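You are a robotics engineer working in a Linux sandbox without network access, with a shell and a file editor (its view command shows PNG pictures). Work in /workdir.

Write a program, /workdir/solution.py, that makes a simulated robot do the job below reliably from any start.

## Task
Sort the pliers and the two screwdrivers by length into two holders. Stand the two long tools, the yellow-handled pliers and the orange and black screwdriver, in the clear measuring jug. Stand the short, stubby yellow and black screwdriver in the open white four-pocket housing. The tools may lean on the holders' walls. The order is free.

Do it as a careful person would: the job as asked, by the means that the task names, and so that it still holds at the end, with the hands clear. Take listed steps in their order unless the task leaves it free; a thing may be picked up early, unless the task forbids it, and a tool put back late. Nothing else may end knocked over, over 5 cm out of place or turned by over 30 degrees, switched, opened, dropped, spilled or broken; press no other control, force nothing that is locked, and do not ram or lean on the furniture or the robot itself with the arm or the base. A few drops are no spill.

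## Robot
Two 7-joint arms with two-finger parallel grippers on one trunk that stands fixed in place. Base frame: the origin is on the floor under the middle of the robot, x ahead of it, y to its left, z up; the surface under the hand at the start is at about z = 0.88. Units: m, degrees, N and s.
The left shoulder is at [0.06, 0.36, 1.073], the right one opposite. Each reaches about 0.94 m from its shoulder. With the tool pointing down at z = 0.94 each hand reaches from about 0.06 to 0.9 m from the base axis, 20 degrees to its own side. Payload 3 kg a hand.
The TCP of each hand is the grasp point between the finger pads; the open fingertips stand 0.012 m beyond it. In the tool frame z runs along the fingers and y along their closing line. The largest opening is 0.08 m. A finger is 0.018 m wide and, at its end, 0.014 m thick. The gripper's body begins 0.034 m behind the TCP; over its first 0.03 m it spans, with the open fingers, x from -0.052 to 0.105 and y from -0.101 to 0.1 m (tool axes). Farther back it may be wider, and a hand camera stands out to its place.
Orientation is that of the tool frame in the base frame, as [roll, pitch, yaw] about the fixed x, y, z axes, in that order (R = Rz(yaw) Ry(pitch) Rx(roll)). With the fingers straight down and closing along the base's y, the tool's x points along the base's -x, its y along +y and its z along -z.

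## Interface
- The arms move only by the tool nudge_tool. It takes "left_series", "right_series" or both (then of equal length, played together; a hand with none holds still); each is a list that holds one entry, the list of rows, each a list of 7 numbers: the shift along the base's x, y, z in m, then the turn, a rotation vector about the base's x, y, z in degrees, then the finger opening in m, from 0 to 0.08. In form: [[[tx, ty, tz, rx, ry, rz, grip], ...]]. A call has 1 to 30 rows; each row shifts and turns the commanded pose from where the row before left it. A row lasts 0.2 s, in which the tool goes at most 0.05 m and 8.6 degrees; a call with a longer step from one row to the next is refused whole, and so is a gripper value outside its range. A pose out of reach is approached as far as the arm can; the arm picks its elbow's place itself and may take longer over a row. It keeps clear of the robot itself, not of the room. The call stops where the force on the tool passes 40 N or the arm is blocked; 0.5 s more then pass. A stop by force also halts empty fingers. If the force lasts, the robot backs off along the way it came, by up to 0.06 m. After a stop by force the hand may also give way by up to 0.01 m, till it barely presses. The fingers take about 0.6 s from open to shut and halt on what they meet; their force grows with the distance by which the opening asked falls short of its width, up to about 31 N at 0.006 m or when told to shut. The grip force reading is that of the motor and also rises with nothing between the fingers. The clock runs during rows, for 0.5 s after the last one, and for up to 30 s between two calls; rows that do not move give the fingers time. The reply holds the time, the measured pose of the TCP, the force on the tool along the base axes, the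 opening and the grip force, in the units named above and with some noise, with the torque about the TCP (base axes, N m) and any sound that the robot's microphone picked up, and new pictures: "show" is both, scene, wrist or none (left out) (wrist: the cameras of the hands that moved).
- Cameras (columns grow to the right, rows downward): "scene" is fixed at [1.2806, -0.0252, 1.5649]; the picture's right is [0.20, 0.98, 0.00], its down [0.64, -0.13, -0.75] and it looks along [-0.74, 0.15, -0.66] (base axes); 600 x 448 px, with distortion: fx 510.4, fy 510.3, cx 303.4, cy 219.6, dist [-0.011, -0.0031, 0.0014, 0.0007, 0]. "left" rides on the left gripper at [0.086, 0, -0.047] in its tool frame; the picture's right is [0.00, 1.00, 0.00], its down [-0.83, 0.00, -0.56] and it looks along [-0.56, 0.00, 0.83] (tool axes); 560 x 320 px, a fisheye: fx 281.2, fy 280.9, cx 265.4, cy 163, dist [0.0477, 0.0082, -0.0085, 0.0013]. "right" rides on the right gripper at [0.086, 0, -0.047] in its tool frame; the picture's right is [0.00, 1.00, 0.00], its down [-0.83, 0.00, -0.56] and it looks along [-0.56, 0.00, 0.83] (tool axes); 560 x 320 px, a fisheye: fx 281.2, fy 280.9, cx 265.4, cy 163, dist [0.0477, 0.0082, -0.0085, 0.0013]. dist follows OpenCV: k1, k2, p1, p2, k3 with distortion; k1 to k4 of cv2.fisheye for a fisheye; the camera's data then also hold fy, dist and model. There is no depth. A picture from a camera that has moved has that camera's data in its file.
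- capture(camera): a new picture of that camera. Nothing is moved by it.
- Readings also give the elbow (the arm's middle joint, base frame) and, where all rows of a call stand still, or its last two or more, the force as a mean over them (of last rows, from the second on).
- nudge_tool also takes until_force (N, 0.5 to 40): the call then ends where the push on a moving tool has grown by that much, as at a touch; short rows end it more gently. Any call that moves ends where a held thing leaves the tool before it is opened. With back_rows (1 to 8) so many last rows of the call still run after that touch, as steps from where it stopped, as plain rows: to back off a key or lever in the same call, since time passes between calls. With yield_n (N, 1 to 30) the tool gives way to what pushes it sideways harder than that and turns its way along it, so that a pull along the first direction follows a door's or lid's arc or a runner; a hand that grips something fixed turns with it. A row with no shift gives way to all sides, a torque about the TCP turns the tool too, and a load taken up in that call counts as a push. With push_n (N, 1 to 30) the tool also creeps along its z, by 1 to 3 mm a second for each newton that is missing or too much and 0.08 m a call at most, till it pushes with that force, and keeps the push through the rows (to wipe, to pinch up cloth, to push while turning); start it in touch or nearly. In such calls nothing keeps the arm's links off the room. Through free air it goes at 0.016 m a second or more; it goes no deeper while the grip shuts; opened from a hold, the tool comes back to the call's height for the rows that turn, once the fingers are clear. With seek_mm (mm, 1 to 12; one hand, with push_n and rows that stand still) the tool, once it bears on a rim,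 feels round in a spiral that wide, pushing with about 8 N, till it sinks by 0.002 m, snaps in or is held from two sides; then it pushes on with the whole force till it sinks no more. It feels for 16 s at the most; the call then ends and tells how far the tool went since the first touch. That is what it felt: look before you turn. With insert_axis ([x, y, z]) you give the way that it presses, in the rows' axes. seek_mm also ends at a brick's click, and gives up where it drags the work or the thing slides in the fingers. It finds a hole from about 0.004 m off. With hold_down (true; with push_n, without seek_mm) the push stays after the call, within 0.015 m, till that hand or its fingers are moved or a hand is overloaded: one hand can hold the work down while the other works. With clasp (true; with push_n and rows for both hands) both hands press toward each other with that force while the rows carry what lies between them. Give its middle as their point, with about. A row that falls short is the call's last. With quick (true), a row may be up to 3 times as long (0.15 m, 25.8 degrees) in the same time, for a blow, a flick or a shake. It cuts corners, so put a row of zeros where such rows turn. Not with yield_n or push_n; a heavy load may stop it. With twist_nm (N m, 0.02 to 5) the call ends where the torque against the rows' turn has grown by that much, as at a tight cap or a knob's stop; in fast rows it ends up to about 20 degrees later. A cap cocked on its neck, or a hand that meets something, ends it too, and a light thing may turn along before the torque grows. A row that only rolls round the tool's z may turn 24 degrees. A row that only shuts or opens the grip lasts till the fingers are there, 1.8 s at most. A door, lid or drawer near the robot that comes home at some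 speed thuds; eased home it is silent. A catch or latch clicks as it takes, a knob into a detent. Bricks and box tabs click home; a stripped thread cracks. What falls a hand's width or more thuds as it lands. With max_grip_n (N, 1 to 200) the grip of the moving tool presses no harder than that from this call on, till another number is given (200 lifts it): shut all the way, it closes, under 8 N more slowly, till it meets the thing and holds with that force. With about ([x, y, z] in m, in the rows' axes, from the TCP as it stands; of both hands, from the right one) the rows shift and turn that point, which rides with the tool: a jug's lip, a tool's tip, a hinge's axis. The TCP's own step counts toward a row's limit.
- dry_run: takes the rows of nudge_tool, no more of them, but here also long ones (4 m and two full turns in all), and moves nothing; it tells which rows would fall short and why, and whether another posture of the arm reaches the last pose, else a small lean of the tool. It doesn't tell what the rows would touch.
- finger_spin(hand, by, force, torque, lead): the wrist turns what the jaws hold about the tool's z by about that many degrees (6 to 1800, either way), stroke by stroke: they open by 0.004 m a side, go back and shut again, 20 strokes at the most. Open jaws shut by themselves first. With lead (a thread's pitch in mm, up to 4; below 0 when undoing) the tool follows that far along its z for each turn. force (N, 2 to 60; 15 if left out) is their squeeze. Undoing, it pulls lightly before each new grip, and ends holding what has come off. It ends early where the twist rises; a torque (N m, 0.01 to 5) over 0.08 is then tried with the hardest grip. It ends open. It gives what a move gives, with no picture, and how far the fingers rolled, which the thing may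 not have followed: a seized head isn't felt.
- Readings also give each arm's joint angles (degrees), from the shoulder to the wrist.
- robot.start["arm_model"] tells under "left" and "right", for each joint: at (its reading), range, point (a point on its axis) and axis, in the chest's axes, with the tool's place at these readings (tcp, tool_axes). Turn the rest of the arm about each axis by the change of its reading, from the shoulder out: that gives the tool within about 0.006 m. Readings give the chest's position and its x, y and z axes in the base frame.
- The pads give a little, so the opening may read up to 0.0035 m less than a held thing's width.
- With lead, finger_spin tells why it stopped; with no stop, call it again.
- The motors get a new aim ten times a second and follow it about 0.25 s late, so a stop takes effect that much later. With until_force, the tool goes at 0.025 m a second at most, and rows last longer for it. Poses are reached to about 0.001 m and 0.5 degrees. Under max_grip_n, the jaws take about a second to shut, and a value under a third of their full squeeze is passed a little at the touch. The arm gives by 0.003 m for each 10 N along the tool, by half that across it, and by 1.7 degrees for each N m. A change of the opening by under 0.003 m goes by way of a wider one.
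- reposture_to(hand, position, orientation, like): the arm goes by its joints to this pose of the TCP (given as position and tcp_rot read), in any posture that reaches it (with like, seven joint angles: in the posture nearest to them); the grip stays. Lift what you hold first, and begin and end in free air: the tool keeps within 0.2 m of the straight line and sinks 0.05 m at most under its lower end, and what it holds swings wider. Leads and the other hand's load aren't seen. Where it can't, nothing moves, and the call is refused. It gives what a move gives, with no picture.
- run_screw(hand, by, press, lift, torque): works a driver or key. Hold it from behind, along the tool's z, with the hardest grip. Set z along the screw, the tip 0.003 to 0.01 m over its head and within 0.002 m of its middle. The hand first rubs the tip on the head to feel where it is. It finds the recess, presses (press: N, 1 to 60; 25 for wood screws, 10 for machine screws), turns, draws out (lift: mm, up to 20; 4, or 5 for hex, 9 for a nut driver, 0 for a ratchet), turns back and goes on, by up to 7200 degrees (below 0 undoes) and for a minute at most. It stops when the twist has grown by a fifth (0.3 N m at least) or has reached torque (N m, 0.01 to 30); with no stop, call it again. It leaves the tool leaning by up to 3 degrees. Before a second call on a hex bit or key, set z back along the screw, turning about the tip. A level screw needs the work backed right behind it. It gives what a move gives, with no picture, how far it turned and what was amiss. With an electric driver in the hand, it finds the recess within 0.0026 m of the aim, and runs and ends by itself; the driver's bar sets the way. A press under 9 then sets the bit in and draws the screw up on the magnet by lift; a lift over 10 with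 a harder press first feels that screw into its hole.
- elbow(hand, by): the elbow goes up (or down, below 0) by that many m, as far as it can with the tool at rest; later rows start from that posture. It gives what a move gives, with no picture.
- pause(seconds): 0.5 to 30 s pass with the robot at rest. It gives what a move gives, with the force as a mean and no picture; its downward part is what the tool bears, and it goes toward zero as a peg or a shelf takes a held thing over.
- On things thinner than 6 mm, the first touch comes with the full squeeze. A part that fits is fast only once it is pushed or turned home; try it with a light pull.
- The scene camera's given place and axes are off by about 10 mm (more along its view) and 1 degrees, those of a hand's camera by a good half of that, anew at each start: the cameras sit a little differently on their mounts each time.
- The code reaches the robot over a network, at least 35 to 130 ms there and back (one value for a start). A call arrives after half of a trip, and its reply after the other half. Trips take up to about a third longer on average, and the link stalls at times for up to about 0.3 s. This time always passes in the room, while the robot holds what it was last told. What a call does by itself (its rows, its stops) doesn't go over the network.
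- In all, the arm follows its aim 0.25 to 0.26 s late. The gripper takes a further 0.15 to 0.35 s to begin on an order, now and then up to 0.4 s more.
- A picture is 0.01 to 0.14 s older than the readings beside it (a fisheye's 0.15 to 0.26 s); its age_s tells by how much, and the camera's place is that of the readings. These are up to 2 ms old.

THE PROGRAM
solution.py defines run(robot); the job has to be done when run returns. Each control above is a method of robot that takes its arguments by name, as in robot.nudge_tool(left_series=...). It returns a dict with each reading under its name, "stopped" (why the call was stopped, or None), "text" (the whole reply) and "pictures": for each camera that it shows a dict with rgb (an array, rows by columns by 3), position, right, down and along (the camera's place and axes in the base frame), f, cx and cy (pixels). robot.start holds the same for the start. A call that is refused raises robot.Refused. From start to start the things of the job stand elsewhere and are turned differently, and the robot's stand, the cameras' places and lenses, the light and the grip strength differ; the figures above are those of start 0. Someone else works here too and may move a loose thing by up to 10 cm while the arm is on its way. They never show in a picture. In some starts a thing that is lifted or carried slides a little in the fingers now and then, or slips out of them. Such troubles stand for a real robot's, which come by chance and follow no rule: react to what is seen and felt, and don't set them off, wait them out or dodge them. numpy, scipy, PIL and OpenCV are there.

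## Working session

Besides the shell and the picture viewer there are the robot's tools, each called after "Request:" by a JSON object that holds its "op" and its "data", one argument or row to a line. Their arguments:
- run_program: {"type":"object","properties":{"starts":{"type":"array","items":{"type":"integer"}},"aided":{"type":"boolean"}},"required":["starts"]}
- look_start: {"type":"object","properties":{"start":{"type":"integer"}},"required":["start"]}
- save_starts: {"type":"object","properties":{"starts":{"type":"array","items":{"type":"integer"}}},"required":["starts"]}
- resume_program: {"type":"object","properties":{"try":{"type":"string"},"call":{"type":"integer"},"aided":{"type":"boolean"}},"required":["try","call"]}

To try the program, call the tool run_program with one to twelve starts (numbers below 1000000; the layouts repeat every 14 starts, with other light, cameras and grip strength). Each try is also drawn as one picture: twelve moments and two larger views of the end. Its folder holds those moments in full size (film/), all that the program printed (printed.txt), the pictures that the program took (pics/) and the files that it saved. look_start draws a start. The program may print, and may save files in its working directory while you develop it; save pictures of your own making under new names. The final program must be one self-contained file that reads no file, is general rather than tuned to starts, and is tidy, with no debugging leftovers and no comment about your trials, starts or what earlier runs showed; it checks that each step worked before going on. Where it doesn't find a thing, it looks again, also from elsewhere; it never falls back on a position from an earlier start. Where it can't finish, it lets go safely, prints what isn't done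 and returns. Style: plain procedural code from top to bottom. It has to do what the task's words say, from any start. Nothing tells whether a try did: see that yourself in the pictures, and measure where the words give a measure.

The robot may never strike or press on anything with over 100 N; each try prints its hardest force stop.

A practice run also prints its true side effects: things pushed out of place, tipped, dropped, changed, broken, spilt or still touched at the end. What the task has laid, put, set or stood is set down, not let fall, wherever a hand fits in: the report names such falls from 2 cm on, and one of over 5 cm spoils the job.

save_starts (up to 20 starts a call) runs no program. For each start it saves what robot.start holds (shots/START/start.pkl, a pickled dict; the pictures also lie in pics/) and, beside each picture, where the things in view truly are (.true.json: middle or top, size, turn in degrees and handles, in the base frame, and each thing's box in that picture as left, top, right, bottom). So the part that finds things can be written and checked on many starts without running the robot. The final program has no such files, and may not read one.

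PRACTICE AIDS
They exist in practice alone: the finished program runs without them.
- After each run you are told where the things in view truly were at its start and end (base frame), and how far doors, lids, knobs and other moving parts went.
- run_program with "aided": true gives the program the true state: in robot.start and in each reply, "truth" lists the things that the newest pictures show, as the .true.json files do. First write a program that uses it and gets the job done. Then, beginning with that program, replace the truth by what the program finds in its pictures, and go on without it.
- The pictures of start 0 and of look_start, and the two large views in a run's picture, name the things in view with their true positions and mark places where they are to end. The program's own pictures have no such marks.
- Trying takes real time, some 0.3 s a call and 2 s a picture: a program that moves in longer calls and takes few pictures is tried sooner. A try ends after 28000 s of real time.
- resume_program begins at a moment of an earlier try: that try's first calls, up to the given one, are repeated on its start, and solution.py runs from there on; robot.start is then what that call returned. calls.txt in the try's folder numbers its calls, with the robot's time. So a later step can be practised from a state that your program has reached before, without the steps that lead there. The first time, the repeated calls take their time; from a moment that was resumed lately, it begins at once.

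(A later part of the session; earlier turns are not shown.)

```bash
cd /workdir && cat src/30_motion.py src/40_plan.py
```

```text
# ---------------------------------------------------------------- moving the arms

def attitude(heading, roll=0, pitch=0):
    """Axes of a hand whose camera side faces the heading; pitch tilts the fingers from straight down to that side."""
    return Rotation.from_euler("ZXY", [heading, roll, -pitch], degrees=True).as_matrix() @ DOWNWARD


def hand_pose(hand):
    return np.array(STATE[hand + "_position"]), Rotation.from_euler("xyz", STATE[hand + "_tcp_rot"], degrees=True).as_matrix()


def other_hand(hand):
    return "right" if hand == "left" else "left"


def shoulder(hand):
    return np.array([0.06, 0.36 * SIDES[hand], 1.073])


def rest_pose(hand):
    return np.array([0.38, 0.55 * SIDES[hand], 1.22]), attitude(180)


def wrist_place(hand, pose):
    along = pose[1][..., 2]
    flange = pose[0] - 0.207 * along
    back = shoulder(hand) - flange
    return flange + 0.088 * unit(back - along * (back * along).sum(axis=-1, keepdims=True))


def hand_angles(hand, pose, last_joint=-45):
    """Heading, roll and pitch, the heading in the turn that goes with about this angle of the last joint."""
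    heading, roll, pitch = Rotation.from_matrix(pose[1] @ DOWNWARD).as_euler("ZXY", degrees=True).T
    expected = bearing(pose[0] - shoulder(hand)) + 180 + SIDES[hand] * last_joint
    return expected + wrap(heading - expected), roll, -pitch


def poses_along(hand, path, step, swing):
    """Poses from the present one through those of a path, at most a step and a swing apart."""
    poses = [hand_pose(hand)]
    last = np.array([*poses[0][0], *hand_angles(hand, poses[0], STATE[hand + "_joint angles"][6])])
    for pose in path:
        goal = np.array([*pose[0], *hand_angles(hand, pose)])
        if abs(wrap(goal[3] - last[3])) < 12:
            goal[3] = last[3] + wrap(goal[3] - last[3])
        count = int(max(np.linalg.norm(goal[:3] - last[:3]) / step, np.linalg.norm(goal[3:] - last[3:]) / swing)) + 1
        poses += [(values[:3], attitude(*values[3:])) for values in np.linspace(last, goal, count + 1)[1:]]
        last = goal
    return poses


def series(hand, poses):
    rows = [[*(b[0] - a[0]).tolist(), *Rotation.from_matrix(b[1] @ a[1].T).as_rotvec(degrees=True).tolist(), ORDERED[hand]]
            for a, b in zip(poses, poses[1:])]
    return {hand + "_series": [rows]}


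def in_reach(robot, hand, path):
    poses = poses_along(hand, path, 1.0, 35)
    poses = poses[:-3:len(poses) // 27 + 1] + poses[-3:]
    try:
        return "every row is in reach" in robot.dry_run(**series(hand, poses))["text"]
    except robot.Refused:
        return False


def still_holding(hand):
    """Whether a hand holds its tool; one that has slipped out is forgotten."""
    if hand in HELD and (STATE[hand + "_grip_width"] < 0.001 or "left the tool" in str(STATE["stopped"])):
        trace("slip", STATE[hand + "_grip_width"], STATE["stopped"], hand_pose(hand)[0])
        print(f"Slipped out of the {hand} hand: the {HELD.pop(hand)[0]}.")
    return hand in HELD


def move(robot, hand, path, step=0.04, **options):
    """Take a hand through the poses of a path; tells whether it arrived with all that it held."""
    loaded = hand in HELD
    poses = poses_along(hand, path, step, min(7, 240 * step))
    poses.append(poses[-1])
    for first in range(0, len(poses) - 1, 20):
        part = poses[first:first + 21]
        try:
            STATE.update(robot.nudge_tool(**series(hand, part), **options))
        except robot.Refused:
            return False
        distance, angle = apart(hand_pose(hand), part[-1])
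        if still_holding(hand) != loaded or STATE["stopped"] or distance > 0.012 or angle > 4:
            return False
    return True


def move_gently(robot, hand, pose, force):
    """Go to a pose precisely and slowly, stopping at a touch."""
    for _ in range(2):
        distance, angle = apart(hand_pose(hand), pose)
        if (distance > 0.0008 or angle > 0.6) and not move(robot, hand, [pose], 0.01, until_force=force):
            return False
    return True


def set_fingers(robot, hand, opening):
    ORDERED[hand] = float(np.clip(opening, 0, 0.08))
    STATE.update(robot.nudge_tool(**series(hand, [hand_pose(hand)] * 5)))


def tool_spheres(name, pose):
    centres, radii, levers = tool_stations(TOOLS[name], 0.006)
    return np.column_stack([pose[0] + (centres + spread_of(pose) * levers) @ pose[1].T, radii])


def part_bottoms(pose, opening):
    parts, up = hand_parts(opening), pose[1][..., 2, :]
    return pose[0][..., 2:] + up @ parts[:, :3].T - np.abs(up) @ parts[:, 3:6].T - parts[:, 6]


def raised(pose, height, load=None):
    """The pose, lifted if need be so that the hand and its load (name, pose in the hand) are above a height."""
    lowest = part_bottoms(pose, 0.08).min()
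    if load:
        spheres = tool_spheres(load[0], compose(pose, load[1]))
        lowest = min(lowest, (spheres[:, 2] - spheres[:, 3]).min())
    return shifted(pose, max(0, height - lowest) * Z)


def routes(hand, goal, height, load=None):
    """Paths to a goal that cross the bench above a height: straight, or with the turn made where the arm is at ease."""
    start, end = raised(hand_pose(hand), height, load), raised(goal, height, load)
    yield [start, end, goal]
    for radius in (0.58, 0.48):
        turning = []
        for pose in (start, end):
            heading = hand_angles(hand, pose)[0]
            pitch = hand_angles(hand, start)[2] if load else 0
            place = shoulder(hand) * (1, 1, 0) + radius * compass(bearing(pose[0] - shoulder(hand))) + TABLE * Z
            turning.append(raised((place, attitude(heading, 0, pitch)), height, load))
        yield [start, *turning, end, goal]


def find_route(robot, hand, goal, onward=()):
    """A path to the goal that the arm can follow, and go on from through the onward poses; None if there is none."""
    return next((path for path in routes(hand, goal, OVERHEAD) if in_reach(robot, hand, [*path, *onward])), None)


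def park(robot, hand):
    """Take an empty hand up and aside, and its arm into the usual posture."""
    goal, usual = rest_pose(hand), robot.start[hand + "_joint angles"]
    if apart(hand_pose(hand), goal)[0] > 0.01 or apart(hand_pose(hand), goal)[1] > 3:
        move(robot, hand, find_route(robot, hand, goal) or [raised(hand_pose(hand), OVERHEAD)])
    ORDERED[hand] = 0.08
    twisted = np.abs(np.subtract(STATE[hand + "_joint angles"], usual)[[2, 4]]).max() > 35
    if (twisted or apart(hand_pose(hand), goal)[0] > 0.02) and hand_pose(hand)[0][2] > OVERHEAD:
        try:
            STATE.update(robot.reposture_to(hand=hand, position=goal[0].tolist(), orientation=[180, 0, 180], like=list(usual)))
        except robot.Refused:
            print(f"The {hand} arm could not take its usual posture.")


# ---------------------------------------------------------------- planning

def holder_spheres(name):
    """A holder's upper edges, and the jug's wall and handle, as spheres (x, y, z, radius)."""
    x, y, yaw = WORLD[name]
    spheres = [(u, v, height, 0.0015) for height, _, edges in holder_outlines(name) for u, v, _ in edges[::2]]
    if name == "jug":
        spheres += [(*(0.0375 + 0.021 * share) * compass(angle)[:2], FLOOR + 0.14 * share, 0.0015)
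                    for share in np.linspace(0.1, 0.9, 9) for angle in range(0, 360, 12)]
        spheres += [(radius, 0, RIMS[name] - 0.014, 0.014) for radius in (0.075, 0.085, 0.095)]
    spheres = np.array(spheres)
    spheres[:, :3] = spheres[:, :3] @ turn(Z, yaw).T + (x, y, 0)
    return spheres


def hand_spheres(hand, pose):
    """Spheres along the edges of a hand, and one for its wrist."""
    parts, signs = hand_parts(0.06), np.array(list(product((-1, 1), np.linspace(-1, 1, 5), (-1, 1))))
    points = pose[0] + (parts[:, None, :3] + signs * parts[:, None, 3:6]).reshape(-1, 3) @ pose[1].T
    return np.vstack([np.column_stack([points, np.repeat(parts[:, 6], len(signs))]), [*wrist_place(hand, pose), 0.065]])


def known_spheres():
    """The holders and tools that have been found, each as spheres."""
    return {name: holder_spheres(name) if name in RIMS else tool_spheres(name, WORLD[name])
            for name in (*RIMS, *TOOLS) if name in WORLD}


def obstacles(handled):
    others = [spheres for name, spheres in known_spheres().items() if name != handled]
    return np.vstack([WORLD["clutter"], WORLD["felt"], *others])


def sphere_gap(spheres, others):
    return (cdist(spheres[:, :3], others[:, :3]) - spheres[:, 3:] - others[:, 3]).min()


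def hand_gap(hand, path, opening, spheres):
    """Least distance along a path, or each of a batch, from hand and wrist to the spheres and the bench."""
    places, axes = (np.array(part) for part in zip(*path))
    poses = places.reshape(-1, 3), axes.reshape(-1, 3, 3)
    bottoms, wrists = part_bottoms(poses, opening), wrist_place(hand, poses)
    gaps = np.minimum(bottoms[:, 2:].min(axis=1) + 0.005, wrists[:, 2] - 0.06) - TABLE
    boxes = [(poses[0] + poses[1] @ part[:3], part[3:6], part[6]) for part in hand_parts(opening)]
    tree = KDTree(spheres[:, :3])
    for middles, half, radius in [*boxes, (wrists, np.zeros(3), 0.065)]:
        reach = np.linalg.norm(half) + radius + 0.025
        near = KDTree(middles).sparse_distance_matrix(tree, reach, output_type="ndarray")
        which, others = near["i"], spheres[near["j"]]
        beyond = np.abs(np.einsum("ni,nij->nj", others[:, :3] - middles[which], poses[1][which])) - half
        distances = np.linalg.norm(np.maximum(beyond, 0), axis=1) + np.minimum(beyond.max(axis=1), 0)
        np.minimum.at(gaps, which, distances - radius - others[:, 3])
    return gaps.reshape(places.shape[:-1]).min(axis=0)


def gap_cost(gap, least, ample):
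    return np.where(gap < least, np.inf, 4 * ramp(gap, ample, least) ** 2)


def reach_cost(hand, pose):
    """How near the arm comes to its limits at one pose or many: stretched, folded, twisted or tilted."""
    stretch = np.linalg.norm(wrist_place(hand, pose) - shoulder(hand), axis=-1)
    middle = bearing(pose[0] - shoulder(hand)) + 180 - 45 * SIDES[hand]
    twist = np.abs(wrap(hand_angles(hand, pose)[0] - middle))
    tilt = np.degrees(np.arccos(np.clip(-pose[1][..., 2, 2], -1, 1)))
    cost = 2 * ramp(stretch, 0.65, 0.712) ** 2 + 3 * ramp(stretch, 0.38, 0.28)
    cost = cost + 3 * ramp(twist, 135, 170) + 2 * ramp(tilt, 48, 72)
    return np.where((stretch > 0.712) | (stretch < 0.28) | (twist > 170) | (tilt > 72), np.inf, cost)


def grasp_width(name, grip, spread=0):
    outline = tool_spheres(name, (np.zeros(3), np.eye(3), spread))
    return 2 * (outline[:, 1] + outline[:, 3])[np.abs(outline[:, 0] - grip[0]) < 0.012].max()


def grasp_opening(name, grip):
    width = grasp_width(name, grip, spread_of(WORLD[name]))
    return min(0.08, width + 0.024 + abs(np.sin(np.radians(grip[1]))) * 0.03)


def grasp_pose(name, lying, grip):
    """The hand's pose at a tool for a grip: (distance from the butt, heading, roll, pitch) in the tool's frame."""
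    pose = compose(lying, (grip[0] * X, turn(Y, -TOOLS[name]["slope"]) @ attitude(*grip[1:])))
    return shifted(pose, max(0, TABLE + 0.002 - part_bottoms(pose, grasp_opening(name, grip))[:2].min()) * Z)


def seated(lying, pose):
    """A tool's pose in the hand once the fingers have shut on it and drawn it into line."""
    butt, frame = compose(inverse(pose), lying)
    axis, across = unit(frame[:, 0] * (1, 0, 1)), Y * np.sign(frame[1, 1])
    return butt * (1, 0, 1), np.column_stack([axis, across, np.cross(axis, across)])


def lifting_path(name, lying, pose, tipping):
    """Poses that take a tool off the bench. Tipped up about its foot first, it cannot turn in the fingers."""
    if not tipping:
        return [shifted(pose, 0.03 * Z)]
    held, (foot, upward), path = seated(lying, pose), foot_of(name, lying), []
    for angle in np.linspace(0, max(0, 58 - np.degrees(np.arcsin(upward[2]))), 5)[1:]:
        tipped = pose[0], turn(unit(np.cross(upward, Z)), angle) @ pose[1]
        path.append(shifted(tipped, (foot[2] - foot_of(name, compose(tipped, held))[0][2] + 0.003) * Z))
    return path


def grasp_cost(name, lying, hand, grip, spheres, tipping, spots=(np.zeros((1, 3)), np.eye(3)[None])):
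    """Costs of coming down on a tool with a grip and lifting it, where it is or moved to each of the spots."""
    pose = grasp_pose(name, lying, grip)
    lifting = lifting_path(name, lying, pose, tipping)
    extremes = pose, raised(pose, OVERHEAD), lifting[-1], raised(lifting[-1], HIGH, (name, seated(lying, pose)))
    costs = np.max([reach_cost(hand, compose(spots, extreme)) for extreme in extremes], axis=0)
    costs += 0.5 * FAILED[name, hand, grip]
    if grasp_width(name, grip, spread_of(lying)) > 0.072:
        costs += np.inf
    able = np.isfinite(costs)
    if able.any():
        path = [shifted(pose, height * Z) for height in (0, 0.02, 0.045, 0.07, 0.1, 0.13, 0.17)] + lifting
        path = [compose(pick(spots, able), step) for step in path]
        costs[able] += gap_cost(hand_gap(hand, path, grasp_opening(name, grip), spheres), 0.003, 0.018)
    return costs


def grasp_route(robot, name, lying, hand, grip, tipping):
    pose = grasp_pose(name, lying, grip)
    lifted = lifting_path(name, lying, pose, tipping)[-1]
    onward = [pose, lifted, raised(lifted, HIGH, (name, seated(lying, pose)))]
    return find_route(robot, hand, shifted(pose, 0.09 * Z), onward)


def stances(name, holder, count):
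    """Random poses of a tool with its foot down in a holder, close to how it will come to rest, and their costs."""
    x, y, yaw = WORLD[holder]
    spin = RANDOM.uniform(0, 360, count)
    if holder == "housing":
        corner = RANDOM.choice((-1, 1), (count, 3)) * (1, 1, 0)
        toward, lean = unit(corner) @ turn(Z, yaw).T, np.full(count, CORNER_LEAN)
        feet = (corner * (0.0765, 0.0135, 0)) @ turn(Z, yaw).T - toward * 0.03 * np.sin(np.radians(CORNER_LEAN))
        costs = np.zeros(count)
    else:
        toward, lean = compass(RANDOM.uniform(0, 360, count)), RANDOM.uniform(4, 24, count)
        back, aside = RANDOM.uniform(-0.005, 0.025, count), RANDOM.uniform(-0.026, 0.026, count)
        feet = aside[:, None] * np.cross(Z, toward) - back[:, None] * toward
        resting = np.degrees(np.arctan2(back + np.sqrt(0.043 ** 2 - aside ** 2), RIMS[holder] - FLOOR))
        costs = (resting - lean) / 8 + np.abs(aside) / 0.03
        costs[(np.hypot(back, aside) > 0.028) | (lean > resting - 2)] = np.inf
        if TOOLS[name]["hinge"]:
            costs += 2 * np.abs(np.sin(np.radians(spin - bearing(toward))))
    turns = (Rotation.from_rotvec(np.cross(Z, toward) * lean[:, None], degrees=True)
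             * Rotation.from_rotvec(spin[:, None] * Z, degrees=True))
    return standing_poses(TOOLS[name]["foot"], feet + (x, y, FLOOR), turns), costs


def entry_height(name):
    """Height that a tool's tip has to clear at its holder: the rim, and the tools that stand in it already."""
    holder = TOOLS[name]["holder"]
    tops = [tool_spheres(other, WORLD[other])[:, 2].max() + 0.008
            for other in TOOLS if other != name and TOOLS[other]["holder"] == holder and is_standing(other)]
    return max([RIMS[holder], *tops]) + 0.015


def insertion(name, stance, held):
    """The hand's poses with the tool over its holder and in the stance; into the jug it goes along its length."""
    down = compose(stance, inverse(held))
    way = foot_of(name, stance)[1] if TOOLS[name]["holder"] == "jug" else Z
    return shifted(down, way * (entry_height(name) - FLOOR) / way[..., 2:]), down


def placements(name, hand, held):
    """Stances that a hand can give a tool held like this without touching anything, as (cost, stance), best first."""
    holder, spheres = TOOLS[name]["holder"], obstacles(name)
    options, costs = stances(name, holder, 600 if holder == "housing" else 30000)
    entry, down = insertion(name, options, held)
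    arrival = shifted(entry, max(0, HIGH - entry_height(name)) * Z)
    costs += np.maximum(reach_cost(hand, down), reach_cost(hand, arrival))
    path = [(place, down[1]) for place in np.linspace(down[0], entry[0], 5)]
    path += [shifted(entry, 0.03 * Z), shifted(entry, 0.06 * Z)]
    totals, opening = costs, grasp_width(name, TOOLS[name]["end_grips"]) + RELEASE[holder]
    for count, steps in ((4000, path[:1]), (200, path)):
        best, totals = cheapest(totals, count), np.full(len(costs), np.inf)
        if not len(best):
            return []
        gaps = hand_gap(hand, [pick(step, best) for step in steps], opening, spheres)
        totals[best] = costs[best] + gap_cost(gaps, 0.002, 0.014)
    inside = spheres[np.linalg.norm(spheres[:, :2] - WORLD[holder][:2], axis=1) < 0.12]
    found = []
    for index in cheapest(totals, 200):
        stance, cost = pick(options, index), totals[index]
        if holder == "jug":
            rise = entry[0][index] - down[0][index]
            passing = np.vstack([tool_spheres(name, shifted(stance, share * rise)) for share in (0, 0.15, 0.4)])
            cost += gap_cost(sphere_gap(passing, inside), 0.002, 0.008)
        if np.isfinite(cost):
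            found.append((cost, stance))
    return sorted(found, key=lambda entry: entry[0])


def clearing_height(hand, pose, load, floor):
    """The least height of the hand, where it is, at which it and its load (name, pose in the hand) are over all."""
    spheres = obstacles(load[0])
    body = np.vstack([hand_spheres(hand, pose), tool_spheres(load[0], compose(pose, load[1]))])
    near = cdist(body[:, :2], spheres[:, :2]) < body[:, 3:] + spheres[:, 3] + 0.03
    tops = np.maximum((near * (spheres[:, 2] + spheres[:, 3] + 0.02)).max(axis=1), floor)
    return pose[0][2] + (tops - body[:, 2] + body[:, 3]).max()


def carrying_route(robot, hand, goal, onward, load):
    """Like find_route, with a load: the path rises only as far as the things on its way call for."""
    for floor in (CARRY, HIGH, OVERHEAD):
        for path in routes(hand, goal, floor, load):
            poses = poses_along(hand, path[:-1], 0.025, 6.5)
            heights = ndimage.maximum_filter1d([clearing_height(hand, pose, load, floor) for pose in poses], 3)
            heights[[0, -1]] = np.maximum(heights[[0, -1]], (poses[0][0][2], goal[0][2]))
            heights = np.minimum(np.maximum.accumulate(heights), np.maximum.accumulate(heights[::-1])[::-1])
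            path = [(np.append(place[:2], height), axes) for (place, axes), height in zip(poses, heights)] + [goal]
            if in_reach(robot, hand, [*path, *onward]):
                return path
    return None


def choose_placement(robot, name, hand, held, options):
    """The best of the placements that the arm can reach from where it is, as (stance, path to its entry), or None."""
    tried = []
    for _, stance in options:
        entry, pose = insertion(name, stance, held)
        if len(tried) < 6 and all(apart(pose, other)[1] > 8 for other in tried):
            tried.append(pose)
            path = carrying_route(robot, hand, entry, [pose], (name, held))
            if path:
                return stance, path
    return None


def standing_ways(name):
    """Hands and end grips with which a tool could be stood in its holder: (cost, hand, grip, placements)."""
    ways, level = [], level_pose(name)
    for hand, (rank, distance), pitch in product(SIDES, enumerate(TOOLS[name]["end_grips"]), (45, 36, 26)):
        grip = distance, 0 if TOOLS[name]["foot"] else 180, 0, pitch
        options = placements(name, hand, seated(level, grasp_pose(name, level, grip)))
        if options:
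            ways.append((options[0][0] + 0.8 * rank + (45 - pitch) / 40, hand, grip, options))
    return ways


def choose_way(robot, name, lying, ways, limit):
    """The cheapest way below a limit to take a tool from where it lies into its holder: (hand, grip, None) or None."""
    spheres = obstacles(name)
    costs = np.array([cost + grasp_cost(name, lying, hand, grip, spheres, True)[0] for cost, hand, grip, _ in ways])
    for index in cheapest(costs, len(ways)):
        _, hand, grip, options = ways[index]
        if options and costs[index] < limit and grasp_route(robot, name, lying, hand, grip, True):
            if choose_placement(robot, name, hand, seated(lying, grasp_pose(name, lying, grip)), options):
                return hand, grip, None
            options.clear()
    return None


def free_spots(name, count):
    """Random spots at which a tool would lie on the bench well clear of everything else."""
    spheres, (low, high) = obstacles(name), WORLD["bench"]
    butts = np.column_stack([RANDOM.uniform(low, high, (count, 2)), np.zeros(count)])
    frames = Rotation.from_rotvec(RANDOM.uniform(0, 360, (count, 1)) * Z, degrees=True).as_matrix()
    lines = (butts[:, None] + np.linspace(0, TOOLS[name]["length"], 12)[:, None] * frames[:, None, :, 0])[..., :2]
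    gaps = KDTree(spheres[:, :2]).query(lines)[0].min(axis=1) - TOOLS[name]["width"] / 2
    return pick((butts, frames), (gaps > 0.03) & ((lines > low + 0.01) & (lines < high - 0.01)).all(axis=(1, 2)))


def can_shut(name, grip):
    """Whether the pads, and nothing else of the hand, would bear on a lying tool, both of them below its middle."""
    level, width = level_pose(name), grasp_width(name, grip)
    pose = grasp_pose(name, level, grip)
    low = part_bottoms(pose, width)[:2].max() < (level[0] + grip[0] * level[1][:, 0])[2] - 0.002
    return low and hand_gap("left", [pose], width + 0.008, tool_spheres(name, compose(pose, seated(level, pose)))) > 0


def middle_grips(name):
    """Hands and grips with which a tool could be carried as it lies, as (cost, hand, grip), best first."""
    spheres, found = obstacles(name), []
    for (rank, distance), side, skew, roll, pitch in product(
            enumerate(TOOLS[name]["middle_grips"]), (0, 180), (0, -25, 25), (0, -5, 5, -9, 9), (0, -12, 25, 45)):
        grip = distance, side + skew, roll, pitch
        oddness = abs(skew) / 12 + abs(roll) / 7 + abs(pitch - 7) / 22 * bool(pitch)
        if oddness < 3 and can_shut(name, grip):
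            oddness += 0.15 * rank * (rank + 1)
            found += [(oddness + grasp_cost(name, WORLD[name], hand, grip, spheres, False)[0], hand, grip) for hand in SIDES]
    return sorted(entry for entry in found if np.isfinite(entry[0]))


def choose_relay(robot, name, ways, limit):
    """How to lay a tool where a way below the limit can take it: (hand, middle grip, pose to lay it in) or None."""
    spheres, lying, level = obstacles(name), WORLD[name], level_pose(name)
    spots = free_spots(name, 5000)
    ways = [way for way in ways if way[3] and way[0] < limit]
    if not (ways and len(spots[0])):
        return None
    costs = np.min([cost + grasp_cost(name, level, hand, grip, spheres, True, spots)
                    for cost, hand, grip, _ in ways], axis=0)
    costs[costs >= limit] = np.inf
    front = WORLD["bench"][0][0]
    costs += 2 * ramp(spots[0][:, 0], front + 0.08, front) + 2 * np.linalg.norm((spots[0] - lying[0])[:, :2], axis=1)
    costs += np.abs(wrap(bearing(spots[1][:, :, 0]) - bearing(lying[1][:, 0]))) / 200
    best = cheapest(costs, 300)
    plans = []
    for cost, hand, grip in middle_grips(name)[:16] if len(best) else []:
        totals = cost + costs[best] + grasp_cost(name, level, hand, grip, spheres, False, pick(spots, best))
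        plans += [(totals[index], hand, grip, best[index]) for index in cheapest(totals, 3)]
    for _, hand, grip, index in sorted(plans):
        spot = compose(pick(spots, index), level)
        if (all(grasp_route(robot, name, pose, hand, grip, False) for pose in (lying, spot))
                and choose_way(robot, name, spot, ways, limit)):
            return hand, grip, spot
    return None


def choose_plan(robot, name):
    """Hand and grip for a tool, and where to lay it first if it is awkward to stand up from where it lies."""
    ways = standing_ways(name)
    trace("ways", name, [(round(float(w[0]), 1), w[1][0], w[2][0], w[2][3]) for w in sorted(ways, key=lambda w: w[0])[:4]])
    easy = min((way[0] for way in ways), default=0) + 4
    return (choose_way(robot, name, WORLD[name], ways, easy) or choose_relay(robot, name, ways, easy - 1.5)
            or choose_way(robot, name, WORLD[name], ways, np.inf) or choose_relay(robot, name, ways, np.inf))


def slide(outline, starts, ends, friction):
    """Where a tool's outline is, five times along each stroke of a fingertip. Points of the plane are complex numbers."""
    points, radii = np.tile(outline[:, 0] + 1j * outline[:, 1], (len(starts), 1)), outline[:, 3]
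    rows, stages = np.arange(len(starts)), [points]
    for share in np.linspace(0, 1, 33)[1:]:
        offsets = points - (starts + share * (ends - starts))[:, None]
        depths = radii + 0.011 - np.abs(offsets)
        touched, middles = depths.argmax(axis=1), np.average(points, axis=1, weights=radii ** 2)
        normals = np.exp(1j * np.angle(offsets[rows, touched]))
        forces, levers = normals + friction * np.exp(1j * np.angle(ends - starts)), points[rows, touched] - middles
        spins = (levers.conj() * forces).imag / (np.abs(points[0] - middles[0]).max() / 2.4) ** 2
        amounts = np.maximum(depths[rows, touched], 0) / np.maximum(((forces + 1j * spins * levers) * normals.conj()).real, 0.3)
        points = (middles + amounts * forces)[:, None] + (points - middles[:, None]) * np.exp(1j * amounts * spins)[:, None]
        stages.append(points)
    return np.stack([np.real(stages[::8]), np.imag(stages[::8])], axis=-1)


def sweeps(name, count):
    """Random strokes of a fingertip that slide a lying tool more into the open: starts, ends and costs."""
    spheres, outline, (low, high) = obstacles(name), tool_spheres(name, WORLD[name]), WORLD["bench"]
    overhanging = (spheres[:, 2] > RIMS["housing"]) & (cdist(spheres[:, :2], [WORLD["jug"][:2]])[:, 0] < 0.11)
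    walls = KDTree(spheres[~overhanging, :2])
    ways, aims = compass(RANDOM.uniform(0, 360, count)), RANDOM.choice(outline, count)
    starts = aims[:, :3] * (1, 1, 0) - ways * (aims[:, 3:] + RANDOM.uniform(0.02, 0.04, (count, 1)))
    ends = starts + ways * RANDOM.uniform(0.04, 0.12, (count, 1))
    free = (cdist(starts[:, :2], outline[:, :2]) > outline[:, 3] + 0.016).all(axis=1) & (walls.query(starts[:, :2])[0] > 0.011)
    starts, ends, costs = starts[free], ends[free], -np.inf
    for friction in (0.1, 0.7):
        lines = slide(outline, starts @ (1, 1j, 0), ends @ (1, 1j, 0), friction)
        gaps = np.minimum(walls.query(lines)[0] - outline[:, 3], 0.08)
        outside = np.maximum(np.maximum(low + 0.02 - lines, lines - high).max(axis=(2, 3)), 0)
        tightness = 60 * outside + 10 * lines[..., 0].mean(axis=2) - 150 * np.average(gaps, axis=2, weights=outline[:, 3])
        pressing = gaps.min(axis=(0, 2)) < min(gaps[0].min(), 0.005) - 0.004
        costs = np.maximum(costs, np.where(pressing, np.inf, tightness[-1] - tightness[0]))
    good = cheapest(np.where(costs < -0.5, costs, np.inf), 1500)
    before, after = np.pad(lines[[0, -1]][:, good], [(0, 0)] * 3 + [(0, 1)])
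    swings = bearing(after[:, -1] - after[:, 0]) - bearing(before[:, -1] - before[:, 0])
    frames = Rotation.from_rotvec(swings[:, None] * Z, degrees=True).as_matrix()
    spots = after[:, 0] - frames @ (outline[0, :3] * (1, 1, 0)), frames
    grasps = [grasp_cost(name, WORLD[name], hand, (distance, side, 0, 0), spheres, False, spots)
              for hand, distance, side in product(SIDES, TOOLS[name]["middle_grips"][:3], (0, 180)) if len(good)]
    return starts[good], ends[good], costs[good] + 1.5 * np.min([*grasps, np.full(len(good), 6)], axis=0)


def choose_push(robot, name):
    """How shut fingers can push a tool out of a tight place: (hand, path to above it, start pose, end pose) or None."""
    starts, ends, costs = sweeps(name, 5000)
    if not len(costs):
        return None
    spheres, which, plans = obstacles(name), RANDOM.integers(len(costs), size=8000), []
    angles = RANDOM.uniform((0, -25, -55), (360, 25, 55), (len(which), 3))
    axes = Rotation.from_euler("ZXY", angles, degrees=True).as_matrix() @ DOWNWARD
    rise = (TABLE + 0.002 - part_bottoms((starts[which], axes), 0)[:, :2].min(axis=1))[:, None] * Z
    start, end = (starts[which] + rise, axes), (ends[which] + rise, axes)
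    column = [(place + height * Z, axes) for place in np.linspace(start[0], end[0], 3) for height in np.arange(0, 0.18, 0.025)]
    for hand in SIDES:
        totals = costs[which] + np.max([reach_cost(hand, pose) for pose in (start, end, shifted(start, 0.25 * Z))], axis=0)
        for path, things in (([start], np.vstack([spheres, tool_spheres(name, WORLD[name])])), (column, spheres)):
            able = np.isfinite(totals)
            if able.any():
                totals[able] += gap_cost(hand_gap(hand, [pick(pose, able) for pose in path], 0, things), 0.003, 0.012) / 2
        plans += [(totals[index], hand, index) for index in cheapest(totals, 10)]
    for _, hand, index in sorted(plans):
        stroke = pick(start, index), pick(end, index)
        path = find_route(robot, hand, shifted(stroke[0], 0.05 * Z), stroke)
        if path:
            return hand, path, *stroke
    return None
```

```bash
cd /workdir && cat src/50_job.py
```

```text
# ---------------------------------------------------------------- looking

def look(robot, *cameras):
    hands = [(hand_pose(hand), STATE[hand + "_grip_width"]) for hand in SIDES]
    return [make_view(robot.capture(camera=camera)["pictures"][camera], camera, hands) for camera in cameras]


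def tour(robot, hands, lap):
    """Pictures of the bench from the scene camera and these hands; each lap takes them from other places."""
    views = []
    for hand in hands:
        park(robot, hand)
    for hand in hands:
        side = SIDES[hand]
        for x, y, z, swing, pitch in VIEWPOINTS:
            x, y, swing = x - (0, 0.08, 0)[lap], y + (0, 0, 0.1)[lap], swing + (0, 30, -25)[lap]
            move(robot, hand, [(np.array([x, side * y, z]), attitude(180 + side * swing, 0, pitch))])
            views += look(robot, hand)
        park(robot, hand)
    return views + look(robot, "scene")


def without_tools(views, names):
    """Copies of the views in which these tools, where they were last seen, are masked."""
    views = [dict(view, clear=view["clear"].copy()) for view in views]
    for view, name in product(views, names):
        ring = compass(np.arange(0, 360, 30))[:, :2] @ camera_pose(view)[1][:2]
        for sphere in tool_spheres(name, WORLD[name]):
            hide(view, sphere[:3] + (sphere[3] + 0.001) * ring)
    return views


def locate_tool(views, name):
    """Score and pose of a tool wherever it is: flat on the bench, in a holder, or on top of something."""
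    fits = [find_lying_tool(views, name)]
    if fits[0][0] < 0.8 or name in WORLD:
        fits += [find_standing_tool(views, name, holder) for holder in RIMS if holder in WORLD]
    if max(fit[0] for fit in fits) < 0.65:
        propped = [find_lying_tool(views, name, height) for height in (0.02, 0.045, 0.07)]
        fits += [(score, pose) for score, pose in propped if abs(pose[1][2, 0]) < 0.6]
    unmoved = [name in WORLD and apart(pose, WORLD[name])[0] < 0.04 for _, pose in fits]
    score, (butt, frame, spread) = fits[np.argmax([fit[0] for fit in fits] + 0.2 * np.array(unmoved))]
    across = unit(np.cross(Z, frame[:, 0]))
    if TOOLS[name]["hinge"]:
        across = frame[:, 1] * np.sign(frame[:, 1] @ across + 1e-9)
    return score, (butt, np.column_stack([frame[:, 0], across, np.cross(frame[:, 0], across)]), spread)


def map_clutter(views):
    """Spheres that cover the tops of all other things on the bench."""
    points = find_clutter(views)
    for name, spheres in known_spheres().items():
        axes, margin = (2, 0.02) if name in RIMS or is_standing(name) else (3, 0.008)
        points = points[(cdist(points[:, :axes], spheres[:, :axes]) - spheres[:, 3]).min(axis=1) > margin]
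    grid = level_grid(BENCH, 0, 0.008)
    cells = np.minimum(np.rint((points[:, :2] - grid[0, 0, :2]) / 0.008).astype(int), np.subtract(grid.shape[:2], 1))
    np.maximum.at(grid[..., 2], tuple(cells.T), points[:, 2])
    grid[..., 2] = ndimage.grey_closing(grid[..., 2], size=(10, 10))
    tops = grid[grid[..., 2] > 0]
    return np.column_stack([tops, np.full(len(tops), 0.002)])


def survey(robot):
    """Find the holders and the tools anew, looking from elsewhere for what is missing.

    While one hand holds a tool, the other looks only for the holders and for what stands in them.
    """
    tools = sorted((name for name in TOOLS if not HELD or is_standing(name)), key=lambda name: TOOLS[name]["hinge"])
    missing, views = [*RIMS, *tools], []
    for lap in range(3):
        views += tour(robot, [hand for hand in SIDES if hand not in HELD], lap)
        if "bench" not in WORLD:
            calibrate(views)
        for name in list(missing):
            if name in RIMS:
                score, found = find_holder(views, name)
            else:
                rest = without_tools(views, set(tools) - set(missing))
                score, found = find_standing_tool(rest, name, TOOLS[name]["holder"]) if HELD else locate_tool(rest, name)
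            trace("survey", name, score, found)
            if score > (0.55 if name in TOOLS else 0.18 if name in WORLD or lap == 2 else 0.27):
                WORLD[name] = found
                missing.remove(name)
        if not missing or (HELD and not set(missing) & set(RIMS)):
            break
    if not HELD:
        for name in missing:
            WORLD.pop(name, None)
        WORLD["clutter"] = map_clutter(views)
    if "bench" not in WORLD and known_spheres():
        extent = np.vstack(list(known_spheres().values()))[:, :2]
        WORLD["bench"] = extent.min(axis=0), extent.max(axis=0)


def confirm_tool(robot, name, hand):
    """Look with a hand's camera whether a tool still is where it was; gives its pose as seen now, or None."""
    score, found = fit_lying_tool(look(robot, hand), name, WORLD[name], 0.004, 3, False, least_seen=0.15)
    distance, angle = apart(found, WORLD[name])
    trace("confirm", name, score, found, distance, angle)
    if score > 0.6 and distance < 0.018 and angle < 15:
        return found
    print(f"Not seen where expected: the {name}.")
    return None


def confirm_holder(views, holder):
    score, found = fit_holder(views, holder, WORLD[holder], 0.003)
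    distance = np.linalg.norm(found[:2] - WORLD[holder][:2])
    trace("holder", holder, score, found, distance)
    return score > 0.13 and distance < 0.009


def measure_held(views, hand):
    """Take note if a tool has clearly slid, or slid and pivoted, in the fingers; tells whether it was seen."""
    name, held = HELD[hand]
    pose = hand_pose(hand)
    expected = found = compose(pose, held)
    score = fit_tool(views, name, expected, *pose, (0.0007, 0.0007, 0.0007), (0, 1, 0), rounds=1)[0]
    for shift, angle in ((0.003, 0), (0.002, 3), (0.008, 25)):
        fit = fit_tool(views, name, expected, *pose, (shift, 0, shift), (0, angle, 0))
        trace("try", fit[0] / score, 1000 * np.linalg.norm(middle_of(name, fit[1]) - middle_of(name, expected)), apart(fit[1], expected)[1])
        if fit[0] > max(0.55, 1.12 * score):
            score, found = fit
    distance = np.linalg.norm(middle_of(name, found) - middle_of(name, expected))
    trace("held", name, score, found, expected, distance, apart(found, expected)[1])
    if distance > 0.004:
        print(f"Shifted in the fingers: the {name}.")
        HELD[hand] = name, compose(inverse(pose), found)
    return score > 0.55


def watch(robot, hand, target, working):
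    """Aim a free hand's camera at a point from its own side, along the other hand's closing line if it can.

    It keeps out of the room over and under the poses at which the other hand will be working.
    """
    flat = np.array([1, 1, 0, 1])
    taken = np.vstack([hand_spheres(other_hand(hand), pose) for pose in working]) * flat
    sideways = np.clip(SIDES[hand] * bearing(working[0][1][:, 1]) % 180, 60, 135)
    for distance, side in product((0.3, 0.34, 0.38, 0.43, 0.48), (sideways, 95, 120)):
        eye = target + distance * compass(SIDES[hand] * side) + max(0.17, OVERHEAD + 0.03 - target[2]) * Z
        axes = attitude(SIDES[hand] * side, 0, 34 - np.degrees(np.arctan2(distance, eye[2] - target[2])))
        pose = eye - axes @ (0.086, 0, -0.047), axes
        if np.isfinite(reach_cost(hand, pose)) and sphere_gap(hand_spheres(hand, pose) * flat, taken) > 0.045:
            path = find_route(robot, hand, pose)
            trace("watch", distance, side)
            if path and move(robot, hand, path):
                return


# ---------------------------------------------------------------- the job

def pick_up(robot, name, hand, grip, tipping):
    """Take hold of a tool, looking again from above it and before the fingers shut."""
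    ORDERED[hand] = grasp_opening(name, grip)
    path = grasp_route(robot, name, WORLD[name], hand, grip, tipping)
    seen = path and move(robot, hand, path) and confirm_tool(robot, name, hand)
    if not seen:
        return False
    WORLD[name] = seen
    goal = grasp_pose(name, seen, grip)
    move_gently(robot, hand, goal, 5)
    if not confirm_tool(robot, name, hand):
        return False
    if apart(hand_pose(hand), goal)[0] > 0.004:
        print(f"The fingers did not get down to the {name}.")
        if STATE["stopped"]:
            place, axes = hand_pose(hand)
            fingertips = place + (hand_parts(ORDERED[hand])[:2, :3] + 0.014 * Z) @ axes.T
            WORLD["felt"] = np.vstack([WORLD["felt"], np.column_stack([fingertips, (0.004, 0.004)])])
        return False
    set_fingers(robot, hand, 0)
    trace("shut", name, STATE[hand + "_grip_width"], STATE[hand + "_finger_force"])
    if not 0.6 < (STATE[hand + "_grip_width"] + 0.002) / grasp_width(name, grip) < 1.4:
        print(f"The fingers did not shut on the {name}.")
        set_fingers(robot, hand, grasp_opening(name, grip))
        return False
    pose = hand_pose(hand)
    HELD[hand] = name, seated(seen, pose)
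    return move(robot, hand, lifting_path(name, seen, pose, tipping), 0.02)


def put_down(robot, hand, grip, lying):
    """Lay the tool in a hand flat on the bench in a pose; the hand opens only once it is down."""
    name = HELD[hand][0]
    pose = grasp_pose(name, lying, grip)
    path = carrying_route(robot, hand, raised(pose, TABLE + 0.02, HELD[hand]), [pose], HELD[hand])
    if not (path and move(robot, hand, path, 0.03)):
        return False
    move_gently(robot, hand, pose, 6)
    trace("laid", name, hand_pose(hand)[0] - pose[0])
    if hand not in HELD or hand_pose(hand)[0][2] > pose[0][2] + 0.012:
        return False
    del HELD[hand]
    set_fingers(robot, hand, grasp_opening(name, grip))
    WORLD[name] = lying
    seen = move(robot, hand, [shifted(hand_pose(hand), 0.1 * Z)], 0.02) and confirm_tool(robot, name, hand)
    WORLD[name] = seen or lying
    return bool(seen)


def lower_into_holder(robot, name, hand, stance):
    """From over its holder, lower a tool till it is felt to stand; tells whether it does."""
    holder = TOOLS[name]["holder"]
    entry, down = insertion(name, stance, HELD[hand][1])
    way = unit(down[0] - entry[0])
    touched = not (move_gently(robot, hand, entry, 3) and move_gently(robot, hand, shifted(down, -0.008 * way), 3))
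    trace("lowered", name, hand_pose(hand)[0] - down[0], touched)
    if hand not in HELD or apart(hand_pose(hand), down)[0] > 0.014:
        return False
    views = look(robot, other_hand(hand), hand, "scene")
    if not confirm_holder(views, holder) and find_holder(views, holder)[0] > 0.18:
        return False
    if not touched:
        move(robot, hand, [shifted(down, 0.012 * way)], 0.002, until_force=3)
    trace("touch", name, hand_pose(hand)[0] - down[0])
    return hand in HELD and bool(STATE["stopped"])


def stand_up(robot, name, hand):
    """Stand the tool in a hand in its holder while the other hand watches; tells whether it is seen standing."""
    holder, observer = TOOLS[name]["holder"], other_hand(hand)
    for _ in range(5):
        if hand not in HELD:
            return False
        held = HELD[hand][1]
        choice = choose_placement(robot, name, hand, held, placements(name, hand, held))
        if not choice:
            return False
        stance, path = choice
        trace("stance", name, hand, stance, hand_angles(hand, path[-1]), len(path))
        if not move(robot, hand, path, 0.03):
            continue
        watch(robot, observer, np.append(WORLD[holder][:2], (FLOOR + path[-1][0][2]) / 2), insertion(name, stance, held))
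        views = look(robot, observer, hand, "scene")
        if not (still_holding(hand) and measure_held(views, hand)) or apart(HELD[hand][1], held)[1] > 7:
            park(robot, observer)
            continue
        if confirm_holder(views, holder) and lower_into_holder(robot, name, hand, stance):
            del HELD[hand]
            set_fingers(robot, hand, STATE[hand + "_grip_width"] + RELEASE[holder])
            move(robot, hand, [shifted(hand_pose(hand), 0.06 * foot_of(name, stance)[1])], 0.01)
            move(robot, hand, [raised(hand_pose(hand), OVERHEAD)])
            score, WORLD[name] = find_standing_tool(look(robot, observer, hand, "scene"), name, holder)
            trace("standing", name, score, WORLD[name], is_standing(name))
            return score > 0.55 and is_standing(name)
        if hand in HELD:
            print(f"The {name} did not go into the {holder} as expected.")
            move(robot, hand, [insertion(name, stance, HELD[hand][1])[0]], 0.01)
            park(robot, observer)
            move_aside(robot, hand)
            survey(robot)
    return False


def move_aside(robot, hand):
    """Carry a tool out of the cameras' way, on the hand's own side and still over the bench."""
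    if hand in HELD:
        pose, load = hand_pose(hand), HELD[hand]
        place = np.array([max(0.62, WORLD["bench"][0][0] + 0.15), 0.42 * SIDES[hand], TABLE])
        axes = attitude(180, 0, hand_angles(hand, pose)[2])
        place[2] = clearing_height(hand, (place, axes), load, CARRY)
        move(robot, hand, carrying_route(robot, hand, (place, axes), [], load) or [raised(pose, HIGH, load)], 0.03)


def lay_aside(robot, hand, grip):
    """Lay a tool that is still held on a free spot nearby; failing that, lower it where it is till it touches."""
    name = HELD[hand][0]
    spots, level = free_spots(name, 3000), level_pose(name)
    costs = grasp_cost(name, level, hand, grip, obstacles(name), False, spots) if len(spots[0]) else np.zeros(0)
    for index in cheapest(costs + 3 * np.linalg.norm(spots[0] - hand_pose(hand)[0], axis=1), 8):
        if hand in HELD:
            put_down(robot, hand, grip, compose(pick(spots, index), level))
    if hand in HELD:
        pose = hand_pose(hand)
        move_gently(robot, hand, (np.append(pose[0][:2], TABLE + 0.018), pose[1]), 4)
        HELD.pop(hand, None)
        set_fingers(robot, hand, grasp_opening(name, grip))


def push_clear(robot, name):
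    """Slide a tool that no hand can take away from its neighbours; tells whether there was a way to try that."""
    plan = WORLD[name][0][2] < TABLE + 0.025 and "jug" in WORLD and choose_push(robot, name)
    trace("push", name, plan and (plan[0], plan[2][0], plan[3][0], hand_angles(plan[0], plan[2])))
    if not plan:
        return False
    hand, path, start, end = plan
    set_fingers(robot, hand, 0)
    if move(robot, hand, path) and move(robot, hand, [start], 0.01, until_force=4):
        move(robot, hand, [end], 0.01, until_force=8)
        move(robot, hand, [shifted(hand_pose(hand), 0.01 * unit(start[0] - end[0]))], 0.005)
    return True


def advance(robot, name, hand, grip, spot):
    """Stand a tool in its holder, or lay it at a spot from which that can be done; tells whether all went well."""
    done = pick_up(robot, name, hand, grip, not spot)
    done = done and (put_down(robot, hand, grip, spot) if spot else stand_up(robot, name, hand))
    if hand in HELD:
        park(robot, other_hand(hand))
        lay_aside(robot, hand, grip)
    FAILED[name, hand, grip] += 0 if done else 1
    return done


def run(robot):
    STATE.update(robot.start)
    survey(robot)
    tries, checked = dict.fromkeys(TOOLS, 18), True
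    while True:
        waiting = [name for name, tool in TOOLS.items()
                   if tries[name] > 0 and name in WORLD and tool["holder"] in WORLD and not is_standing(name)]
        if checked and not waiting:
            break
        done = False
        for name in waiting:
            plan = choose_plan(robot, name)
            trace("way", name, plan)
            tries[name] -= 1
            if plan:
                done = advance(robot, name, *plan)
                break
            print(f"No hand can take the {name} from there.")
            if push_clear(robot, name):
                break
            tries[name] -= 4
        for hand in sorted(SIDES, key=lambda hand: hand_pose(hand)[0][2]):
            park(robot, hand)
        if not done:
            survey(robot)
        checked = not done
    for name, tool in TOOLS.items():
        print(f"{'Done' if is_standing(name) else 'Not done'}: stand the {name} in the {tool['holder']}.")
```

```bash
cd /workdir && cat dev/shim.py dev/br.py dev/sub.py; cat dev/e13.py; ls runs | tail -20; grep -h " holder " runs/03[68]_*/trace.txt | head -5
```

```text
# ---- development logger (not part of the final program)
import pickle as _pk, time as _tm, traceback as _tb
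_LOG, _TXT, _TRUTH = [], [], {}
_NAMES = {"cross screwdriver": "long screwdriver"}
np.set_printoptions(precision=4, suppress=True, linewidth=200)
def _fmt(v):
    if isinstance(v, tuple) and len(v) in (2, 3) and getattr(v[1], "shape", None) == (3, 3):
        return f"[{v[0][0]:.4f} {v[0][1]:.4f} {v[0][2]:.4f} yaw {bearing(v[1][:, 0]):.1f} inc {np.degrees(np.arcsin(-v[1][2, 0])):.1f}" + (f" sp {v[2]:.1f}]" if len(v) > 2 and v[2] else "]")
    if isinstance(v, (float, np.floating)): return f"{v:.4g}"
    if isinstance(v, (tuple, list)): return "(" + " ".join(_fmt(x) for x in v) + ")"
    return str(v)
def trace(*a):
    line = f"{STATE.get('time_s', 0):6.1f} c{_N[0]} p{len(_LOG)} " + " ".join(_fmt(v) for v in a)
    t = _TRUTH.get(a[1]) if len(a) > 1 and isinstance(a[1], str) else None
    if t and a[0] in ("survey", "confirm", "held", "standing", "holder"):
        if "top" in t: line += f"  T{t['top'][:2]} {t['yaw']}"
        elif len(a) > 3 and isinstance(a[3], tuple):
            mid = a[3][0] + a[3][1][:, 0] * TOOLS[a[1]]["length"] / 2
            line += f"  dT{np.round((mid - t['centre']) * 1000).astype(int)}"
            if a[0] == "held": line += f" dE{np.round((a[4][0] + a[4][1][:, 0] * TOOLS[a[1]]['length'] / 2 - t['centre']) * 1000).astype(int)}"
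            if a[0] in ("held", "standing") and t.get("handles"): line += f" Tinc {np.degrees(np.arcsin(unit(np.subtract(t['handles'][0], t['centre']))[2])):.0f}"
    _TXT.append(line)
_N = [0]
_print = print
def print(*a):
    trace("PRINT", " ".join(map(str, a))); _print(*a)
def _small(p): return dict(p, rgb=cv2.imencode(".jpg", p["rgb"], [cv2.IMWRITE_JPEG_QUALITY, 97, cv2.IMWRITE_JPEG_SAMPLING_FACTOR, cv2.IMWRITE_JPEG_SAMPLING_FACTOR_444])[1])
class _Spy:
    def __init__(s, r): s.r, s.start, s.Refused = r, r.start, r.Refused
    def __getattr__(s, k):
        def call(**kw):
            _N[0] += 1
            try: reply = getattr(s.r, k)(**kw)
            except s.r.Refused as e:
                trace("REFUSED", k, str(e)[:200]); raise
            for t in reply.get("truth") or []: _TRUTH[_NAMES.get(t["name"], t["name"])] = t
            if k == "capture":
                _LOG.append(dict(cam=kw["camera"], pic=_small(reply["pictures"][kw["camera"]]), truth=reply.get("truth"), tag="", world=dict(WORLD), held=dict(HELD),
                                 state={a: b for a, b in STATE.items() if a not in ("pictures", "text", "truth", "arm_model")}))
            elif k == "dry_run":
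                if "every row" not in reply["text"]: trace("dry", reply["text"][:150])
            else:
                extra = [l[:100] for l in reply["text"].split("\n") if l and "joints allow" not in l and not l.startswith(("left_", "right_", "chest", "time"))]
                if extra or k != "nudge_tool": trace("reply", k, *extra)
            return reply
        return call
_run, _move = run, move
def move(robot, hand, path, *a, **kw):
    ok = _move(robot, hand, path, *a, **kw)
    if not ok and not STATE["stopped"]: trace("SHORT", hand, apart(hand_pose(hand), path[-1]), STATE[hand + "_joint angles"])
    return ok
def run(robot):
    t0 = _tm.time()
    try: _run(_Spy(robot))
    except Exception:
        _TXT.append(_tb.format_exc()); _print(_tb.format_exc()[-600:])
    trace("end", _tm.time() - t0)
    open("trace.txt", "w").write("\n".join(_TXT) + "\n")
    _pk.dump(_LOG, open("log.pkl", "wb")); _pk.dump(MOUNT, open("mount.pkl", "wb"))
"""Brief: only surprises, per run directory (args: run number)."""
import sys,glob,re
for run in sys.argv[1:]:
  for d in sorted(glob.glob(f'runs/{int(run):03d}_start*'),key=lambda s:int(s.split('start')[1])):
    out=[];low=[];t=0;stops=''
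    try: lines=open(d+'/trace.txt').read().split('\n')
    except Exception:
        print(d,open(d+'/printed.txt').read().replace('\n',' | ')[:400]); continue
    for l in lines:
        m=re.match(r'\s*(\S+) (c\d+) (p\d+) (\S+) (.*)',l)
        if not m:
            if l.strip(): out.append(l[:150])
            continue
        t,c,p,k,r=m.groups(); r=r.replace(' screwdriver','')
        if k=='PRINT' and not r.startswith('Done'): out.append(f'{c}{p} {r[:46]}')
        if k in('SHORT','REFUSED'): out.append(f'{c}{p} {k} {r[:40]}')
        if k=='push': out.append(f'{c}{p} push {r[:14]}')
        if 'passed its limit' in r or 'blocked' in r: out.append(f'{c}{p} STOP '+r[r.find('stopped in'):][:60])
        if k=='watch' and not r.startswith('0.3 '): low.append('w'+r.split()[0])
        if k in('survey','standing','held'):
            n,s=r.split()[:2]; s=float(s)
            if s<(0.22 if n in('jug','housing') else 0.62): low.append(f'{p}:{k[:4]}-{n[:4]} {s:.2f}')
        if k=='holder':
            n,s=r.split()[:2]; dist=float(re.search(r'\] (\S+)',r).group(1))
            if float(s)<0.15 or dist>0.007: low.append(f'{p}:hold-{n[:4]} {float(s):.2f}/{dist*1000:.0f}')
    s=int(d.split('start')[1])
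    print(f'{s} (L{s%14}) {t}s:',' ; '.join(out),'||',' '.join(low))
def sub(f,a,b):
    s=open(f).read(); assert s.count(a)==1,(f,a,s.count(a))
    open(f,'w').write(s.replace(a,b))
def block(f,start,end,new):
    s=open(f).read(); a=s.index(start); b=s.index(end,a+1) if end else len(s)
    open(f,'w').write(s[:a]+new+s[b:])
H,C,F,M,P,J=['/workdir/src/'+n for n in('00_head.py','10_camera.py','20_find.py','30_motion.py','40_plan.py','50_job.py')]

def trace(*a): pass
np.set_printoptions(precision=4, suppress=True, linewidth=200)
def run(robot):
    STATE.update(robot.start); name = "stubby screwdriver"; hand="right"
    lying = np.array([0.5321,-0.1680,0.8975]), turn(Z,53.9) @ turn(Y,7)
    WORLD[name]=lying; grip=(0.024,180,0,0); ORDERED[hand]=grasp_opening(name,grip)
    goal=grasp_pose(name,lying,grip); print(hand_pose(hand)[0], goal[0], STATE[hand+"_joint angles"], STATE[hand+"_elbow"])
    t=lambda r:[(x["centre"],x["yaw"]) for x in r["truth"] if x["name"]==name]
    print(t(robot.capture(camera=hand)))
    move(robot,hand,[goal],0.01,until_force=5)
    print("\n".join(l for l in STATE["text"].split("\n") if not l.startswith(("left_","chest"))))
    print(t(robot.capture(camera=hand)))
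036_start119
036_start121
036_start122
036_start123
036_start125
037_start112
037_start116
038_start126
038_start127
038_start128
038_start129
038_start130
038_start131
038_start132
038_start133
038_start134
038_start135
038_start136
038_start137
039_start132
  88.8 c53 p18 holder housing 0.2906 [  0.7889   0.0413 177.8197] 0.0007136
  93.1 c58 p21 holder housing 0.2139 [  0.788    0.0416 177.8071] 0.0002651
 179.0 c110 p32 holder jug 0.2689 [   0.7032    0.2132 1005.9126] 0.001441
 186.3 c114 p35 holder jug 0.2022 [  0.7018   0.213  990.6968] 0.002784
 537.7 c320 p94 holder jug 0.2787 [  0.7025   0.2009 661.3054] 0.001772
```

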